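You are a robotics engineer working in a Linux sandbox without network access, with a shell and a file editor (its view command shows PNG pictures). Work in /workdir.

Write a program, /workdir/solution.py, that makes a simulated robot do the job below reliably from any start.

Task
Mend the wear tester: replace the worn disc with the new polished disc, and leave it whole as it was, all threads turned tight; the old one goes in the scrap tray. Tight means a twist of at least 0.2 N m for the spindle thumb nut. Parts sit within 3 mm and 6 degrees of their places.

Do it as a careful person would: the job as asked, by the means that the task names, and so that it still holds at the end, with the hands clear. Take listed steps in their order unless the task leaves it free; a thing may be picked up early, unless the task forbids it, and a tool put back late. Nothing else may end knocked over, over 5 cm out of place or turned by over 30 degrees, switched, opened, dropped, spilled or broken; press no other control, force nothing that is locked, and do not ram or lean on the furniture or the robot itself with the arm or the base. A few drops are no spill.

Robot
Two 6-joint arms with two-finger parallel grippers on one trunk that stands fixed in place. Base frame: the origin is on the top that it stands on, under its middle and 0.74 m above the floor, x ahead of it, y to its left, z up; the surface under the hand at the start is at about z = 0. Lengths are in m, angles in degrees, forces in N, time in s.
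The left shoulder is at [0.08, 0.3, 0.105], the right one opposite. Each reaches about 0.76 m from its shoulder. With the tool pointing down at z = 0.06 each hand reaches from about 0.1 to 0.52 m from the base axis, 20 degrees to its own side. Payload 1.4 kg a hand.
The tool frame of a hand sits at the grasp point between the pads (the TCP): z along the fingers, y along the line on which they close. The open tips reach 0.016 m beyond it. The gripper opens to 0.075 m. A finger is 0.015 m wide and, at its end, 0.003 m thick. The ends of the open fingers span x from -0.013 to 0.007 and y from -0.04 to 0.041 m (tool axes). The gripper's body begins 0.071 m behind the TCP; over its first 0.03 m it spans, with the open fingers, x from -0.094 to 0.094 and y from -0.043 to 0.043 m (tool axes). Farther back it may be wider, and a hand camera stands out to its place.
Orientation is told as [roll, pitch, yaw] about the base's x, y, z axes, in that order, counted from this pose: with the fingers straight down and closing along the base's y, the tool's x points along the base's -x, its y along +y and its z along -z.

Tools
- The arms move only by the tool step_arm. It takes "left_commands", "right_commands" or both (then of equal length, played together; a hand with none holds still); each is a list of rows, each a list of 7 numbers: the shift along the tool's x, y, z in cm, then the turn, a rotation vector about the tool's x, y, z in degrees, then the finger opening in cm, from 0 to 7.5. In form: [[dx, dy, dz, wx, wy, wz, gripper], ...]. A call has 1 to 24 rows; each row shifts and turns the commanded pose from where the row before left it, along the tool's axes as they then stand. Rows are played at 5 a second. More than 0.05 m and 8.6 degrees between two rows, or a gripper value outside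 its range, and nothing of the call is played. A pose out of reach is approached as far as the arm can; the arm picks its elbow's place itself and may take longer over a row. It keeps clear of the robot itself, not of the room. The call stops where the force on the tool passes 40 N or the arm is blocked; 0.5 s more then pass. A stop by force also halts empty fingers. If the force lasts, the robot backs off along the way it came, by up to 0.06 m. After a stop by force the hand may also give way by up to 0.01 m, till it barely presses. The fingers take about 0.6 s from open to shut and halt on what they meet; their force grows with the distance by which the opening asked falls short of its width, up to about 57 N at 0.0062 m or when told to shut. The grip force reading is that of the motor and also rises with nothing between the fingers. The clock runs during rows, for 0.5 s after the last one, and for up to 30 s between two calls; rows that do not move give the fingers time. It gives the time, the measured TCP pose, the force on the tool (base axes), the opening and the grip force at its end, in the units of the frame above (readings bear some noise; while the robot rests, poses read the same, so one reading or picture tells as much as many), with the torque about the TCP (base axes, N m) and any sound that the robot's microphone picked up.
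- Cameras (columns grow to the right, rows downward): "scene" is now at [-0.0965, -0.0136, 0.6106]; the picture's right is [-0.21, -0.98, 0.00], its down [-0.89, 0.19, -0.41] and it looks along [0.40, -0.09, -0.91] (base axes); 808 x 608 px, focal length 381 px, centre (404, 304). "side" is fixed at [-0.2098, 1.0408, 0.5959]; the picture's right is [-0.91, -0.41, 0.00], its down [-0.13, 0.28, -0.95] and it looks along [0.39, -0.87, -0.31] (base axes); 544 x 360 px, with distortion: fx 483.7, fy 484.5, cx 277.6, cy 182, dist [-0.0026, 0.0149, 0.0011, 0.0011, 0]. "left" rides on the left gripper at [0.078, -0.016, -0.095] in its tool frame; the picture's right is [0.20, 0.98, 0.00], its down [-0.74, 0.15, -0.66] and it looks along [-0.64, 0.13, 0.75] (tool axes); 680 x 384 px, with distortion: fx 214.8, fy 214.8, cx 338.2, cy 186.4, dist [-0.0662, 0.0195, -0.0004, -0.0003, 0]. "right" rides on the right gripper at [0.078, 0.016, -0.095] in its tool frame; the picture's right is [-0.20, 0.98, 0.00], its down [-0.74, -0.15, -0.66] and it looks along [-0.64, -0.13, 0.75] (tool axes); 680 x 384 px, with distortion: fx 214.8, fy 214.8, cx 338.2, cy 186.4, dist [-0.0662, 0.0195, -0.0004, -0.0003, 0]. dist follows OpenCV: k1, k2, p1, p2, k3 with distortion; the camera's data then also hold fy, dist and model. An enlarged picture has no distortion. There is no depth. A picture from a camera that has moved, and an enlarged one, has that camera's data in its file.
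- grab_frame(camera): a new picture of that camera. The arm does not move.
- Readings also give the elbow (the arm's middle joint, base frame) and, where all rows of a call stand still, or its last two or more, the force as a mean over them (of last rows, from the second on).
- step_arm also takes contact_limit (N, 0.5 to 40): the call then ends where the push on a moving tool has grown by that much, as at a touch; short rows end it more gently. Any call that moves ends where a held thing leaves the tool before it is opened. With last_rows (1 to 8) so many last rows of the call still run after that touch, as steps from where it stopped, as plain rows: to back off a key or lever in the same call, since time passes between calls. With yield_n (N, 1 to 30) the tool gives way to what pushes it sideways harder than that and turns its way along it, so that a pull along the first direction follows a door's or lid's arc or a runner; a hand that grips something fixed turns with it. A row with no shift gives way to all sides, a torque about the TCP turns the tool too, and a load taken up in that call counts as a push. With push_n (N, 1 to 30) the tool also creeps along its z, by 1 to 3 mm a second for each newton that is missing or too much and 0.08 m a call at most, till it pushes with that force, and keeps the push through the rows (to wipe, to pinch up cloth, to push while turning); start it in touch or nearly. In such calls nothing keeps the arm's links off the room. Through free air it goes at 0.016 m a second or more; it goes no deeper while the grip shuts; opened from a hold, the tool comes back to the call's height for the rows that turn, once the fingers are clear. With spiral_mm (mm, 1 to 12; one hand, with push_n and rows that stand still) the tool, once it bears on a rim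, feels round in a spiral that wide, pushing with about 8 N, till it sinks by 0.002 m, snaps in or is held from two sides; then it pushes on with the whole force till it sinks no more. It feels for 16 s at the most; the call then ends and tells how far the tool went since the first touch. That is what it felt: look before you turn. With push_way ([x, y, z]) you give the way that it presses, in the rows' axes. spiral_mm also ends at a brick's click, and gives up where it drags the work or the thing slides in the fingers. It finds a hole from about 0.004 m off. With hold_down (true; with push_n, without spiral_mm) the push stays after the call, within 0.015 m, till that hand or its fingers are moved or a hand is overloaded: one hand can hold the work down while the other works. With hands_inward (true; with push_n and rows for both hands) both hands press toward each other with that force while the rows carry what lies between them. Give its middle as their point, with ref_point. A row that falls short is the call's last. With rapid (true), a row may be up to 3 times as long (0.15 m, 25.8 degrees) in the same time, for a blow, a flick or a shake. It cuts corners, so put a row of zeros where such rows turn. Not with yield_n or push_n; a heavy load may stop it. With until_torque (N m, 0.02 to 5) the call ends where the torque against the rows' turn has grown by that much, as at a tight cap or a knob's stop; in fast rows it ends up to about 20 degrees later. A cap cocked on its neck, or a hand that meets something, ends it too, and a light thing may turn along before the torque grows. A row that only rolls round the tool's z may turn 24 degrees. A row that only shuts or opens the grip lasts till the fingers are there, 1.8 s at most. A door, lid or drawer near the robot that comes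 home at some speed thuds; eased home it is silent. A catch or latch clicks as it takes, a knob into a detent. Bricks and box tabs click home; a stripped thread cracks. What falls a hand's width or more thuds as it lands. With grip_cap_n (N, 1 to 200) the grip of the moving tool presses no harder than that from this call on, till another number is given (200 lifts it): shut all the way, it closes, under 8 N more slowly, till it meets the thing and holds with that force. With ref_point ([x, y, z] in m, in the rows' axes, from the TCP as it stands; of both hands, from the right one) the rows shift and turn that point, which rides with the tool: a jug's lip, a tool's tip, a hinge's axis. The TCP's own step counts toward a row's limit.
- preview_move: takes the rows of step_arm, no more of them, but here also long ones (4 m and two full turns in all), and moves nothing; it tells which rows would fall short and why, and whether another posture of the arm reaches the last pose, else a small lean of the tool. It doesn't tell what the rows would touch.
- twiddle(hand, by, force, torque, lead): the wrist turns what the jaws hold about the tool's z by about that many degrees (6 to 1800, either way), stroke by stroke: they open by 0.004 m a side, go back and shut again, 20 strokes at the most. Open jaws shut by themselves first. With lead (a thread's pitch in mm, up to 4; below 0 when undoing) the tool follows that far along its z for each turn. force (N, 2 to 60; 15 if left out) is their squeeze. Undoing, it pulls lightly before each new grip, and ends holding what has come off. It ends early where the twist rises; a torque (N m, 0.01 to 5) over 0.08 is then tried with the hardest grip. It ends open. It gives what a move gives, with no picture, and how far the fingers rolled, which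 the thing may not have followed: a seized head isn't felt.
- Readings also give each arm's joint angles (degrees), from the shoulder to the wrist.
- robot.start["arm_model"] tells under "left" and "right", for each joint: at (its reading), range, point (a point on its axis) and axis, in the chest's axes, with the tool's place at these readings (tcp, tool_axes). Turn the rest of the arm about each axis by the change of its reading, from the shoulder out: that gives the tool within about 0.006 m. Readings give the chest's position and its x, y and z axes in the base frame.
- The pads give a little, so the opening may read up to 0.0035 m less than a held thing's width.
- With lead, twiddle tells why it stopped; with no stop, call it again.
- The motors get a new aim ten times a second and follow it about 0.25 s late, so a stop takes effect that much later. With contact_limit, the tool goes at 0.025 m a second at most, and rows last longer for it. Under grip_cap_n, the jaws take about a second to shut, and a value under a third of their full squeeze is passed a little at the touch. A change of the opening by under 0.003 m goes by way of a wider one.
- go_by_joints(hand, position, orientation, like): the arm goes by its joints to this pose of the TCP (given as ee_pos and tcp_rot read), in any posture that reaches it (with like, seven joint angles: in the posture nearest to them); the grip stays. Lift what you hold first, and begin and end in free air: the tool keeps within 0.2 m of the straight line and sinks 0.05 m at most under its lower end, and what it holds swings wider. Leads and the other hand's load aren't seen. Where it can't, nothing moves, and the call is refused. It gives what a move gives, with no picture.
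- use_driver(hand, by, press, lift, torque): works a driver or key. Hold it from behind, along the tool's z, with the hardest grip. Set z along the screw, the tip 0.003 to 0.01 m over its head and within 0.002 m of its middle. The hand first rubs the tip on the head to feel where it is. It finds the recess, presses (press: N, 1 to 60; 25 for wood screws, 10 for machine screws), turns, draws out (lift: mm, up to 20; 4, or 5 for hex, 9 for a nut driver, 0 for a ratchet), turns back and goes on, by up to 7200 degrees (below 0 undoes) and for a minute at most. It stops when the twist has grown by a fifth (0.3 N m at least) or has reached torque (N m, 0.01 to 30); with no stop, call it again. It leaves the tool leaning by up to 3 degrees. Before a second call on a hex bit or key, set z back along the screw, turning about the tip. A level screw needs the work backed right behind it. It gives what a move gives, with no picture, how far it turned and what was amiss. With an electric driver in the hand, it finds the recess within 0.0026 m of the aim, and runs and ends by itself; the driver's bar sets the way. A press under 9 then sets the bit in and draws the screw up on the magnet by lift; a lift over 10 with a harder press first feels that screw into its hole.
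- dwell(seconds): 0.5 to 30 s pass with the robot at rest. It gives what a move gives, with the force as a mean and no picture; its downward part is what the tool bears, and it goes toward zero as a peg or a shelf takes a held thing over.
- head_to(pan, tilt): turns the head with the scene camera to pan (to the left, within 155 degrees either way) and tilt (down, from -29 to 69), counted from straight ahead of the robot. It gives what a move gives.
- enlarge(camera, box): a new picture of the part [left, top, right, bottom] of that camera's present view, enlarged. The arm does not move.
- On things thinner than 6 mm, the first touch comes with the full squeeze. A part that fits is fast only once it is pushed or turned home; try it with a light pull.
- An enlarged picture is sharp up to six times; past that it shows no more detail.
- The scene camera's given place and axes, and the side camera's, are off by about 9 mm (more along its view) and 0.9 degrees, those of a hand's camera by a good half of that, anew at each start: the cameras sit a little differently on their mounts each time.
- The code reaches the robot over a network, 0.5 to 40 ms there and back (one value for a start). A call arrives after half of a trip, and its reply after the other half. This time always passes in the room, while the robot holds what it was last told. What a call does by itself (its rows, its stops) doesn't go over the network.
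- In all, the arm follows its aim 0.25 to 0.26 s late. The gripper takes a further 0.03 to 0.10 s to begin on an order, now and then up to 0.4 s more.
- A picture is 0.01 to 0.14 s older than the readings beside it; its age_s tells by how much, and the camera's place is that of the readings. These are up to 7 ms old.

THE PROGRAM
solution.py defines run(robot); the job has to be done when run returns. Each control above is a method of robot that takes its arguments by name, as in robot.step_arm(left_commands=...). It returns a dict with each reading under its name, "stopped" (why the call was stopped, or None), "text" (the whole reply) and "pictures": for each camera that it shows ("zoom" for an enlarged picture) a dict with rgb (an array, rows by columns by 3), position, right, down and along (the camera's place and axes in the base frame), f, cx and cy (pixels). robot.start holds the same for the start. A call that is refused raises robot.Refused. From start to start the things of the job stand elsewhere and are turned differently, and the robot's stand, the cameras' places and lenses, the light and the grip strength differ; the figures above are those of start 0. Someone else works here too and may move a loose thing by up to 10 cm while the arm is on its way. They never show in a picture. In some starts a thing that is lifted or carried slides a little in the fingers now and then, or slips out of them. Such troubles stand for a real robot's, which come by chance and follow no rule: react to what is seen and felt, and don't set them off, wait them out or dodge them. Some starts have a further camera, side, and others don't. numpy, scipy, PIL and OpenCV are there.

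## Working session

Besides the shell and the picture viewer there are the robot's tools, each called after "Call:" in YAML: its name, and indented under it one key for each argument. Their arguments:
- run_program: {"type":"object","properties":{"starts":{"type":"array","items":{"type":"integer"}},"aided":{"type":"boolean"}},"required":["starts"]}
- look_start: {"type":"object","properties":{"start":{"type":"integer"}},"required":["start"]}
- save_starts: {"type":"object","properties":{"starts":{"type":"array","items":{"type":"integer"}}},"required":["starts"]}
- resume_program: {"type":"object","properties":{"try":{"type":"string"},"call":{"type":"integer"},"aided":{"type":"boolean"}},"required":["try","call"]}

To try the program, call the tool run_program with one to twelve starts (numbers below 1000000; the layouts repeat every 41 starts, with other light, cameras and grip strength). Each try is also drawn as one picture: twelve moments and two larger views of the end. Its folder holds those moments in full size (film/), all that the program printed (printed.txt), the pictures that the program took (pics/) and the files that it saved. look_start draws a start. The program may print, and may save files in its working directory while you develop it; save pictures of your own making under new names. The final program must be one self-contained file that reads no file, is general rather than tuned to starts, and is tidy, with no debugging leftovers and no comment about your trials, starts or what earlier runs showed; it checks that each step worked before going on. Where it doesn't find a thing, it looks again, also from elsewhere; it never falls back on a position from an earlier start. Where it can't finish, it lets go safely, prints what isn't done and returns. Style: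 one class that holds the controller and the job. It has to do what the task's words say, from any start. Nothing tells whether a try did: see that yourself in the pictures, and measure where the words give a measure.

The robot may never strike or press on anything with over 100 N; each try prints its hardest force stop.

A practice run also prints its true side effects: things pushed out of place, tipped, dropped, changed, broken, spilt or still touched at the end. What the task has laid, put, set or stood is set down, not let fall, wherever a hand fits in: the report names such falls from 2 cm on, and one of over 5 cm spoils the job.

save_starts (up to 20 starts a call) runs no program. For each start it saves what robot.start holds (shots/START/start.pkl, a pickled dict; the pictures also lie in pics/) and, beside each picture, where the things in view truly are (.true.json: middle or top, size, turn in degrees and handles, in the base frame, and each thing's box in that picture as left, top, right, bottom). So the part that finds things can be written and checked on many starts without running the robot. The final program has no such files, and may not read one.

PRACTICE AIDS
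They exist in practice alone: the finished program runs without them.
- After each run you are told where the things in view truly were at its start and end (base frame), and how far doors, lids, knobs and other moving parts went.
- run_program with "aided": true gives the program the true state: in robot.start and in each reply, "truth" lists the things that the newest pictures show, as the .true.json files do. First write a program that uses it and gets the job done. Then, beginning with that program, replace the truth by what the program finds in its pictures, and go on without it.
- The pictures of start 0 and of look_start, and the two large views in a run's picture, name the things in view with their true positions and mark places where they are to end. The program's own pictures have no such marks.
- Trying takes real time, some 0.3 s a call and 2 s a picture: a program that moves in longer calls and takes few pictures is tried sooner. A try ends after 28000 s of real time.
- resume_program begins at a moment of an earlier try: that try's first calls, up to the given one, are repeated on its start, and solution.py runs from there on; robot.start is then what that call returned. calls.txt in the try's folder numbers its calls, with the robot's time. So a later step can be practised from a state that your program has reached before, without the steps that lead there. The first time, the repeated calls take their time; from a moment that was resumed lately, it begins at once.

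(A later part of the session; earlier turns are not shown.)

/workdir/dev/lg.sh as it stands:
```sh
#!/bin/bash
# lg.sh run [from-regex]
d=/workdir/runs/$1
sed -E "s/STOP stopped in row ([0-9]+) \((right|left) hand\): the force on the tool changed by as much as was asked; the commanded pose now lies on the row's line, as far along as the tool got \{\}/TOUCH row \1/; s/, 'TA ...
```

```bash
cd /workdir/dev; W=200 ./lg.sh 029_start8 "TEST DROP" | grep -v "descend\|fingers\|fit.*identify\|identify.*guesses" | head -130
```

```text
!! TEST DROP ('bridge', 'table') #42
!! back off #43
== bridge -> table #45 t=68.8
  #46 travel right [ 37 329 235 -21   0 -50] cpu 0.1 gaps [69. 68.] from [57. 86.] to [76. 78.] n 16
  #47 fit23 look_at ['worn disc'] d[-4.6 -3.4 -1.7|-1.0 0.5 0.4] share 0.92 n 479 ev 195
  #50 examine bridge table mid [ 0.378 -0.223  0.015] tilt 90 yaw -126 | truth [0.395, -0.236, 0.014] tilt 90 yaw -127.0
  #51 travel right [ 14 288 135   0   0   0] cpu 0.1 gaps [28. 24.] from [102.  82.] to [28. 24.] n 15
  #52 examined mid [ 0.379 -0.225  0.017] tilt 90 yaw -128 |  truth [0.395, -0.236, 0.014] tilt 90 yaw -127.0
  #52 found bridge table mid [ 0.379 -0.225  0.017] tilt 90 yaw -128 | truth [0.395, -0.236, 0.014] tilt 90 yaw -127.0
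  #53 travel right [  7 297  87   0   0   0] cpu 0.0 gaps [29.  4.] from [29. 24.] to [29.  4.] n 4
  #54 fit139 look_at ['bridge'] d[-1.4 -1.3 -0.5|1.2 0.1 -0.0] share 0.92 n 190 ev 65
  #55 found pin bridge mid [ 0.392 -0.254  0.016] tilt 93 yaw -128 | truth [0.394, -0.254, 0.013] tilt 93 yaw -126.0
== pin -> table #55 t=103.9
  plan merit -17.2 right [  7 335  25  -2  29 -43] w 22 down 81->81 cpu 0.3
  #56 travel right [  4 334  64   0  29 -39] cpu 1.5 gaps [ 27. -32.] from [33. -4.] to [ 28. -32.] n 14
  #57 fit170 look_at ['pin'] d[-7.6 -1.8 6.7|-1.3 0.3 0.6] share 0.68 n 178 ev 41
  #59 fit171 look_at ['pin'] d[-0.1 0.7 -2.3|0.4 0.6 -0.1] share 0.92 n 239 ev 84
  #65 fit172 look_at_load ['pin'] d[-1.1 1.0 2.1|-0.1 -0.3 0.1] share 0.71 n 137 ev 35
  parking [-80 250  26  -4  -7 120] 81->81 cpu 3.1
  #68 travel right [-80 250  94  -4  -7 120] cpu 4.5 gaps [ 20. -34.] from [  8. -34.] to [69. 99.] n 34
  #74 touch high 5.2 off[-4.5 -3.5 6.2|-1.4 0.7 0.2]
  #76 examine pin table mid [ 0.099 -0.55   0.014] tilt 81 yaw -55 | truth [0.093, -0.579, 0.013] tilt 91 yaw -51.0
  #77 travel right [-81 253  84   0   0   0] cpu 0.1 gaps [28. 53.] from [27. 88.] to [32. 64.] n 22
  #78 examined mid [ 0.105 -0.55   0.014] tilt 81 yaw -54 |  truth [0.093, -0.579, 0.013] tilt 91 yaw -51.0
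  plan merit 3.3 right [ 17 351  22   0   0  36] w 12 down 40->0 cpu 0.1
  #80 travel right [ 17 351  71   0   0  36] cpu 2.4 gaps [ 18. -14.] from [29. 63.] to [ 19. -14.] n 34
  #81 fit204 look_at ['bridge'] d[8.2 -37.1 0.6|-0.1 0.5 12.5] share 0.36 n 49 ev 5
!! #81 the bridge is not where it was
!! back off #81
== bridge -> table #83 t=185.6
  #84 travel right [ 37 329 235 -21   0 -50] cpu 0.1 gaps [44. -9.] from [ 38. -11.] to [76. 67.] n 20
  #85 fit205 look_at ['worn disc'] d[-0.4 -0.6 0.2|-0.1 0.1 -0.0] share 0.93 n 477 ev 188
  #88 examine bridge table mid [ 0.065 -0.569  0.015] tilt 90 yaw -51 | truth [0.077, -0.573, 0.014] tilt 90 yaw -51.0
  #90 travel right [-89 229 135   0   0   0] cpu 2.4 gaps [69.  4.] from [98. 63.] to [69. 40.] n 31
  #91 examined mid [ 0.079 -0.561  0.019] tilt 128 yaw -51 |  truth [0.077, -0.573, 0.014] tilt 90 yaw -51.0
  #91 found bridge table mid [ 0.079 -0.561  0.019] tilt 128 yaw -51 | truth [0.077, -0.573, 0.014] tilt 90 yaw -51.0
  plan merit -6.2 right [-88 241  24 -25 -30  43] w 12 down 40->0 cpu 0.1
  #92 travel right [-81 224  65 -21 -32  36] cpu 0.0 gaps [16. 20.] from [72. 36.] to [16. 23.] n 13
  #93 fit241 look_at ['bridge'] d[-10.0 -19.1 -1.1|28.4 -1.1 5.0] share 0.65 n 170 ev 45
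  #95 fit242 look_at ['bridge'] d[-1.9 10.9 4.5|-0.7 3.4 -4.5] share 0.81 n 133 ev 39
  #99 fit243 look_at_load ['bridge'] d[1.2 -0.2 -0.6|0.0 -0.1 0.0] share 0.85 n 186 ev 70
  parking [-47 336  18 -50  -2 -93] 40->0 cpu 1.5
  #102 travel right [-47 336  86 -50  -2 -93] cpu 0.1 gaps [22. 16.] from [12. 16.] to [ 66. 122.] n 27
  #107 touch high 11.6 off[1.8 1.7 8.2|-0.3 -0.9 0.3]
  #109 examine bridge table mid [ 0.28  -0.559  0.006] tilt 0 yaw -141 | truth [0.287, -0.594, 0.014] tilt 90 yaw -141.0
  #110 travel right [-50 340 126  -5   0   0] cpu 0.1 gaps [ 25. 110.] from [ 14. 110.] to [ 86. 164.] n 21
  #111 examined mid [ 0.28  -0.567  0.015] tilt 90 yaw -141 |  truth [0.287, -0.594, 0.014] tilt 90 yaw -141.0
  plan merit 6.1 right [-47 347  22   0   0  86] w 12 down 40->0 cpu 0.1
  #112 travel right [-47 347  71   0   0  86] cpu 0.1 gaps [ 34. 137.] from [ 88. 161.] to [ 34. 137.] n 18
  #113 fit261 look_at ['bridge'] d[4.2 0.4 -2.1|-1.4 -1.2 -0.3] share 0.91 n 123 ev 42
  #115 fit262 look_at ['bridge'] d[2.0 -1.6 2.7|0.9 -0.1 -0.2] share 0.95 n 125 ev 50
  #120 fit263 look_at_load ['bridge'] d[-1.3 0.0 2.7|-0.1 -1.2 0.0] share 0.93 n 213 ev 76
  parking [-33 400  18 -29 -43  39] 40->0 cpu 1.6
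  #122 travel right [-33 400  86 -29 -43  39] cpu 0.1 gaps [50. 28.] from [ 37. 140.] to [68. 28.] n 15
  #128 touch high 13.1 off[0.4 -0.1 13.8|-1.4 -0.1 0.4]
  #130 examine bridge table mid [ 0.376 -0.521  0.006] tilt 0 yaw 176 | truth [0.382, -0.551, 0.014] tilt 90 yaw 176.0
  #131 travel right [-35 386 126  -9   0 -50] cpu 0.1 gaps [30. 28.] from [15. 28.] to [ 82. 106.] n 21
  #132 examined mid [ 0.378 -0.524  0.001] tilt 90 yaw 176 |  truth [0.382, -0.551, 0.014] tilt 90 yaw 176.0
  plan merit -10.6 right [-34 407   8  -8   5  29] w 12 down 40->0 cpu 0.1
  #133 travel right [-34 398  71  -8   5  30] cpu 0.1 gaps [41. 60.] from [ 94. 101.] to [41. 60.] n 17
  #134 fit281 look_at ['bridge'] d[4.8 -0.3 5.0|0.5 -0.9 -0.0] share 0.90 n 119 ev 47
  #136 fit282 look_at ['bridge'] d[3.7 -0.6 4.2|1.2 -3.5 -0.6] share 0.76 n 102 ev 32
  #140 fit283 look_at_load ['bridge'] d[-5.6 0.4 5.6|-0.1 -5.2 -0.3] share 0.88 n 203 ev 68
  parking [-33 395  20 -31 -42  39] 40->0 cpu 1.6
  #142 travel right [-33 395  88 -31 -42  39] cpu 0.1 gaps [47. 36.] from [31. 56.] to [68. 36.] n 11
  #147 touch high 10.3 off[-0.6 -1.6 11.0|-1.8 0.5 0.2]
  #149 examine bridge table mid [ 0.375 -0.523  0.006] tilt 0 yaw 173 | truth [0.381, -0.549, 0.014] tilt 90 yaw 172.0
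  #150 travel right [-35 386 126  -8   0 -50] cpu 0.1 gaps [28. 34.] from [17. 34.] to [ 82. 107.] n 21
  #151 examined mid [ 0.376 -0.52  -0.   ] tilt 90 yaw 172 |  truth [0.381, -0.549, 0.014] tilt 90 yaw 172.0
  plan merit -11.2 right [-33 404   7  -9   4  25] w 12 down 40->0 cpu 0.1
  #152 travel right [-34 394  71  -9   4  26] cpu 0.1 gaps [40. 58.] from [ 94. 107.] to [40. 60.] n 16
  #153 fit301 look_at ['bridge'] d[4.2 1.9 4.0|0.4 -0.8 -0.0] share 0.93 n 125 ev 50
  #155 fit302 look_at ['bridge'] d[-2.3 2.5 -4.8|-2.1 -0.7 -0.2] share 0.91 n 132 ev 38
  #160 fit303 look_at_load ['bridge'] d[-0.2 0.0 -0.7|0.0 -0.8 0.1] share 0.84 n 190 ev 62
  parking [-33 403  17 -33 -41  38] 40->0 cpu 1.7
  #162 travel right [-33 403  85 -33 -41  38] cpu 0.1 gaps [42. 32.] from [19. 57.] to [68. 32.] n 11
  #167 touch high -1.8 off[0.8 -0.2 -1.3|-0.6 -0.3 -0.1]
  #169 examine bridge table mid [ 0.376 -0.521  0.006] tilt 0 yaw 169 | truth [0.378, -0.551, 0.014] tilt 90 yaw 168.0
  #170 travel right [-35 386 126  -9   0 -50] cpu 0.1 gaps [27. 32.] from [13. 32.] to [ 82. 106.] n 21
  #171 examined mid [ 0.374 -0.524  0.001] tilt 90 yaw 168 |  truth [0.378, -0.551, 0.014] tilt 90 yaw 168.0
  plan merit -9.8 right [-34 405   9  -9   4  22] w 12 down 40->0 cpu 0.1
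  #172 travel right [-35 395  72  -9   4  23] cpu 0.1 gaps [40. 62.] from [ 93. 105.] to [40. 62.] n 16
  #173 fit321 look_at ['bridge'] d[4.0 -0.4 5.1|0.5 -0.8 0.0] share 0.92 n 122 ev 48
  #175 fit322 look_at ['bridge'] d[1.4 -0.0 0.4|-0.2 4.8 0.9] share 0.65 n 89 ev 23
  #180 fit323 look_at_load ['bridge'] d[-0.1 1.0 4.1|-0.1 1.5 -0.7] share 0.76 n 172 ev 50
  parking [-107  295   21  -34  -41   37] 40->0 cpu 1.6
  #182 travel right [-107  295   89  -34  -41   37] cpu 0.1 gaps [25. 56.] from [36. 68.] to [50. 56.] n 17
  #187 touch high 17.6 off[-4.2 0.6 19.0|0.6 2.0 0.2]
  #189 examine bridge table mid [-0.04  -0.563  0.006] tilt 0 yaw 93 | truth [-0.055, -0.585, 0.014] tilt 90 yaw 88.0
  #190 travel right [-111  241  126    0    0    0] cpu 0.1 gaps [26.  8.] from [17. 60.] to [77.  8.] n 15
  #191 examined mid [-0.039 -0.556  0.023] tilt 76 yaw 89 |  truth [-0.055, -0.585, 0.014] tilt 90 yaw 88.0
  plan merit 6.8 right [-109  295   32   -4  -14   17] w 12 down 40->0 cpu 0.1
  #192 travel right [-107  292   84   -4  -14   15] cpu 0.0 gaps [31. 20.] from [77. 12.] to [31. 44.] n 7
  #193 fit341 look_at ['bridge'] d[-0.2 7.1 -12.1|-1.6 -2.7 -0.2] share 0.96 n 131 ev 51
  #195 fit342 look_at ['bridge'] d[-6.1 0.5 0.5|0.2 -1.0 -0.6] share 0.78 n 110 ev 34
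  #201 fit343 look_at_load ['bridge'] d[-0.9 0.1 -1.3|-0.0 1.0 0.2] share 0.91 n 204 ev 71
  parking [-32 374  17 -27 -44  40] 40->0 cpu 1.6
  #204 travel right [-32 374  85 -27 -44  40] cpu 0.3 gaps [ 36. -16.] from [ 43. -16.] to [63. 46.] n 20
  #209 touch high 15.2 off[-1.1 -2.6 16.2|-1.8 1.3 0.6]
  #211 examine bridge table mid [ 0.35  -0.507  0.006] tilt 0 yaw 179 | truth [0.358, -0.535, 0.014] tilt 90 yaw 179.0
  #212 travel right [-36 316 126  -3   0   0] cpu 0.1 gaps [29. 44.] from [13. 44.] to [ 86. 118.] n 15
  #213 examined mid [ 0.35  -0.508  0.003] tilt 90 yaw 179 |  truth [0.358, -0.535, 0.014] tilt 90 yaw 179.0
  plan merit -9.0 right [-34 375   9  -8   5  32] w 12 down 40->0 cpu 0.1
  #214 travel right [-35 366  75  -8   5  33] cpu 0.0 gaps [42. 87.] from [ 87. 117.] to [42. 87.] n 9
  #215 fit361 look_at ['bridge'] d[3.0 -0.4 3.4|0.4 0.2 0.5] share 0.93 n 124 ev 47
  #217 fit362 look_at ['bridge'] d[3.7 -0.7 3.6|0.9 -3.1 -0.5] share 0.85 n 115 ev 33
  #221 fit363 look_at_load ['bridge'] d[-5.3 0.6 5.6|-0.2 -5.3 -0.4] share 0.84 n 191 ev 63
  parking [-33 366  21 -32 -41  38] 40->0 cpu 1.6
  #223 travel right [-33 366  89 -32 -41  38] cpu 0.1 gaps [47. 57.] from [32. 86.] to [66. 57.] n 11
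  #228 touch high 10.5 off[-0.4 -1.0 11.2|-1.9 0.3 0.3]
  #230 examine bridge table mid [ 0.35  -0.505  0.006] tilt 0 yaw 172 | truth [0.357, -0.535, 0.014] tilt 90 yaw 168.0
  #231 travel right [-35 355 126  -4   0 -50] cpu 0.1 gaps [29. 56.] from [12. 56.] to [ 84. 124.] n 21
  #232 examined mid [ 0.352 -0.506  0.   ] tilt 90 yaw 168 |  truth [0.357, -0.535, 0.014] tilt 90 yaw 168.0
  plan merit -11.1 right [-34 377   7  -9   4  22] w 12 down 40->0 cpu 0.1
  #233 travel right [-34 367  71  -9   4  23] cpu 0.1 gaps [41. 80.] from [ 89. 125.] to [41. 80.] n 16
  #234 fit381 look_at ['bridge'] d[4.1 1.9 3.9|0.4 -0.4 0.2] share 0.91 n 122 ev 45
  #236 fit382 look_at ['bridge'] d[-0.1 2.0 -4.4|-4.5 -1.0 -0.3] share 0.89 n 130 ev 37
  #241 fit383 look_at_load ['bridge'] d[-3.1 0.1 -1.2|-0.1 -1.5 -0.2] share 0.85 n 194 ev 62
  parking [-33 371  17 -33 -41  38] 40->0 cpu 1.7
  #243 travel right [-33 371  85 -33 -41  38] cpu 0.1 gaps [44. 57.] from [23. 81.] to [64. 57.] n 12
  #248 touch high -0.5 off[0.6 -0.2 -0.1|-0.3 -0.3 -0.0]
  #250 examine bridge table mid [ 0.351 -0.504  0.006] tilt 0 yaw 169 | truth [0.356, -0.535, 0.014] tilt 90 yaw 169.0
  #251 travel right [-35 356 126  -4   0 -50] cpu 0.1 gaps [25. 56.] from [11. 56.] to [ 84. 124.] n 21
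  #252 examined mid [ 0.352 -0.505  0.001] tilt 90 yaw 169 |  truth [0.356, -0.535, 0.014] tilt 90 yaw 169.0
!! #252 the bridge cannot be taken in the right way
!! back off #252
== bridge -> table #254 t=515.2
  plan merit -10.7 right [-34 376   8  -9   4  22] w 12 down 40->0 cpu 0.1
  #255 travel right [-34 366  73  -9   4  23] cpu 0.1 gaps [41. 80.] from [124. 130.] to [41. 80.] n 17
  #256 fit401 look_at ['bridge'] d[1.5 3.0 -1.6|-0.6 -0.2 0.3] share 0.91 n 123 ev 44
```

View /workdir/runs/029_start8/film.png

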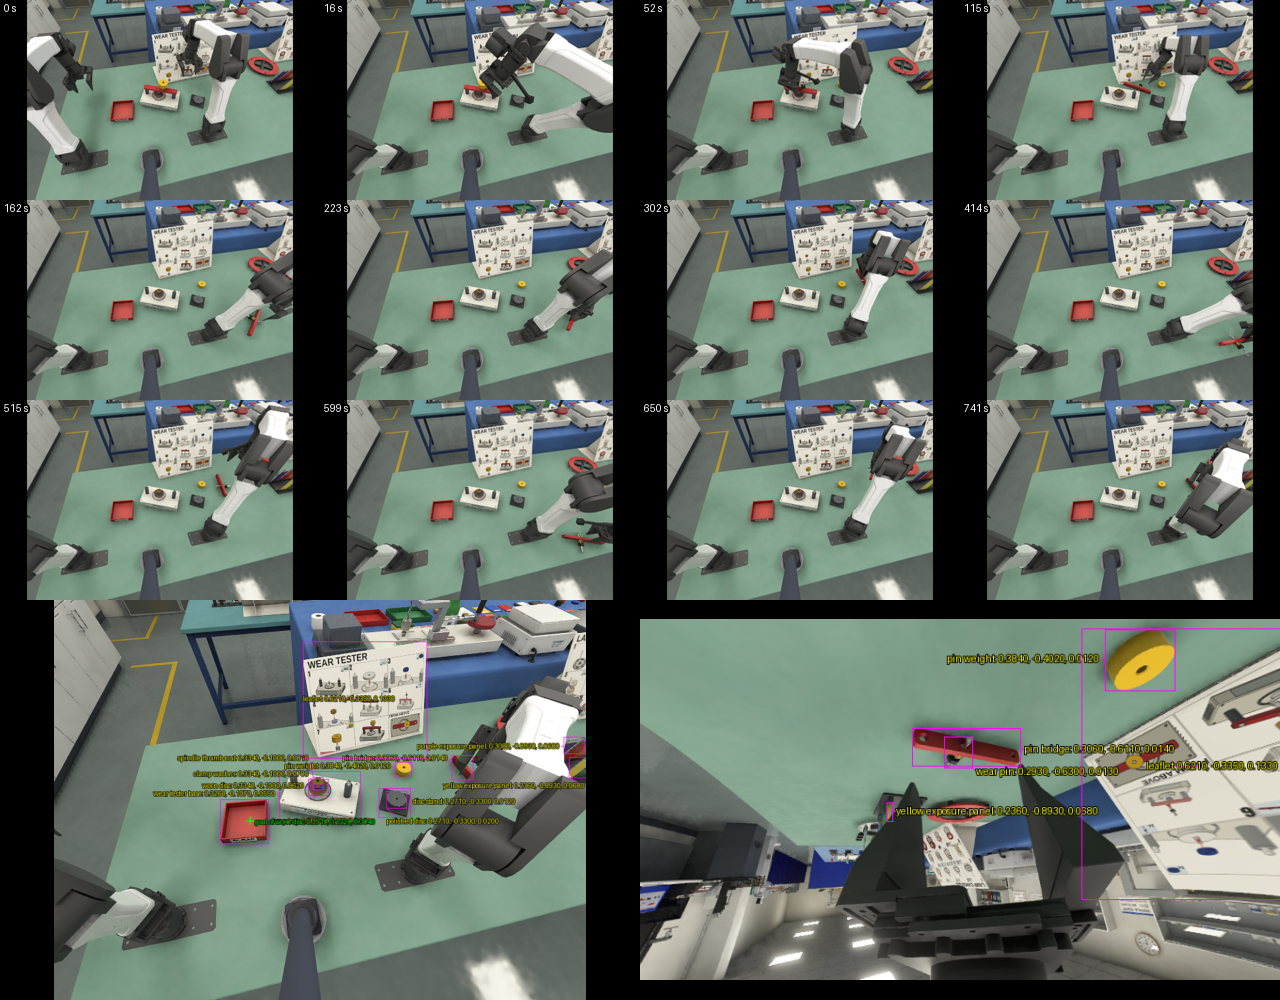

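```bash
cd /workdir/dev; ls; wc -l p*.py; cat build.sh
```

```text
G.pkl
GF.pkl
GF2.pkl
all0.png
all1.png
ba.py
ba0.py
bak
bak22
bak25
bak27
build.sh
chk.py
e1.py
e2.py
e3.py
e_10.py
e_3.py
e_4.py
e_5.py
e_6.py
e_7.py
e_8.py
e_9.py
e_big.py
e_big2.py
ed.py
fing0.py
fing1.py
geo.py
hook.py
kin.py
layouts.json
lg.sh
load.py
m.png
mk.sh
mo.py
mosaic.py
off.py
p1_math.py
p2_shapes.py
p3_vision.py
p4_things.py
p5_arms.py
p6_table.py
p7_job.py
prog.py
refit.py
sf.py
t1.py
t10.py
t11.py
t12.py
t13.py
t14.py
t2.py
t20.py
t21.py
t22.py
t23.py
t24.py
t25.py
t26.py
t27.py
t28.py
t3.py
t30.py
t31.py
t32.py
t33.py
t34.py
t35.py
t36.py
t37.py
t38.py
t4.py
t5.py
t6.py
t7.py
t8.py
t9.py
tplan.py
tu.py
tv.py
tw.py
tx.py
vis0.py
x_nut.py
x_nut2.py
x_prev.py
x_sp.py
   103 p1_math.py
    81 p2_shapes.py
   228 p3_vision.py
   221 p4_things.py
    65 p5_arms.py
   156 p6_table.py
  1054 p7_job.py
  1908 prog.py
  3816 total
#!/bin/bash
# build.sh            -> solution.py with the dev hook; build.sh final -> without; extra args: python lines appended
cd /workdir/dev; cat p1_math.py p2_shapes.py p3_vision.py p4_things.py p5_arms.py p6_table.py p7_job.py > /workdir/dev/prog.py
if [ "$1" = final ]; then cp prog.py ../solution.py; else cat prog.py hook.py > ../solution.py; for l in "$@"; do echo "$l" >> ../solution.py; done; fi
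python3 -m py_compile ../solution.py
```

```bash
cd /workdir/dev; cat p5_arms.py
```

```text
# ---------------------------------------------------------------- the arms

def arm_geometry(model, chest):
    """Link lengths and joint limits from the robot's own description of an arm."""
    points, angles = np.array(model['point']) + chest, model['at']
    tool_z = np.array(model['tool_axes'][2])
    tcp = np.array(model['tcp']) + chest
    upper, fore = points[3] - points[1], points[4] - points[3]
    drop = (points[5] - points[4]) @ tool_z
    base = points[0] * (1, 1, 0)
    return NS(base=base, foot=(base + (0, -0.085, 0.01), base + (0, 0.085, 0.01), 0.07),
              shoulder=(np.hypot(*(points[1] - points[0])[:2]), points[1][2]),
              upper=np.linalg.norm(upper), fore=np.linalg.norm(fore), drop=drop,
              wrist=np.array(model['tool_axes']) @ (points[4] + drop * tool_z - tcp) * (1, 0, 1),
              crook=angles[1] + angles[3] - np.arctan2(np.hypot(*fore[:2]), fore[2]) / DEG,
              limits=np.array(model['range'])[[1, 3, 4]], roll=model['range'][6][1])


def posture(arm, T):
    """For a tool pose: the least room to a joint's end (degrees), the wrist's roll and the joints' places."""
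    wrist = carry(T, arm.wrist)
    bearing = np.arctan2(*(wrist - arm.base)[1::-1])
    plane = turn(z=bearing / DEG)
    pitch, lean, roll = Rotation.from_matrix((inv(plane) @ T @ FINGERS_DOWN)[:3, :3]).as_euler('YXZ')
    outward = plane[:3, 0]
    shoulder = arm.base + arm.shoulder[0] * outward + arm.shoulder[1] * UP
    knuckle = wrist + arm.drop * (np.sin(pitch) * outward + np.cos(pitch) * UP)
    reach = np.linalg.norm(knuckle - shoulder)
    if not abs(arm.upper - arm.fore) + 0.02 < reach < arm.upper + arm.fore - 0.004:
        return NS(room=-90.0, roll=roll / DEG, joints=np.array([shoulder, shoulder, knuckle, wrist]))
    slope = np.arctan2((knuckle - shoulder) @ outward, (knuckle - shoulder) @ UP)
    upper = slope - np.arccos((arm.upper ** 2 + reach ** 2 - arm.fore ** 2) / (2 * arm.upper * reach))
    fore = slope + np.arccos((arm.fore ** 2 + reach ** 2 - arm.upper ** 2) / (2 * arm.fore * reach))
    angles = np.array([upper / DEG, (fore - upper) / DEG + arm.crook, 180 + (pitch - fore) / DEG - arm.crook])
    room = min(*(angles - arm.limits[:, 0]), *(arm.limits[:, 1] - angles),
               80 - abs(lean) / DEG, arm.roll - abs(roll) / DEG)
    elbow = shoulder + arm.upper * (np.sin(upper) * outward + np.cos(upper) * UP)
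    return NS(room=room, roll=roll / DEG, joints=np.array([shoulder, elbow, knuckle, wrist]))


def nominal_mount(hand):
    """The hand camera's pose in the tool frame, as built."""
    s = 1 if hand == 'right' else -1
    T = shift(0.078, 0.016 * s, -0.095)
    axes = [[-0.2048 * s, 0.9788, 0], [-0.7394, -0.1543 * s, -0.6554], [-0.6414, -0.1346 * s, 0.7553]]
    T[:3, :3] = Rotation.from_matrix(np.transpose(axes)).as_matrix()
    return T


def distance_from(arm, T):
    return np.linalg.norm(T[:3, 3] - arm.base)


def polar(arm, T):
    """A tool pose as bearing, radius and height about the arm's base, then pitch, side lean and roll."""
    x, y, z = T[:3, 3] - arm.base
    bearing = np.arctan2(y, x) / DEG
    angles = Rotation.from_matrix((turn(z=-bearing) @ T @ FINGERS_DOWN)[:3, :3]).as_euler('YXZ', degrees=True)
    return np.r_[bearing, np.hypot(x, y), z, angles]


def from_polar(arm, q):
    return (shift(*arm.base) @ turn(z=q[0]) @ shift(q[1], 0, q[2]) @ turn(y=q[3]) @ turn(x=q[4]) @ turn(z=q[5])
            @ FINGERS_DOWN)
```

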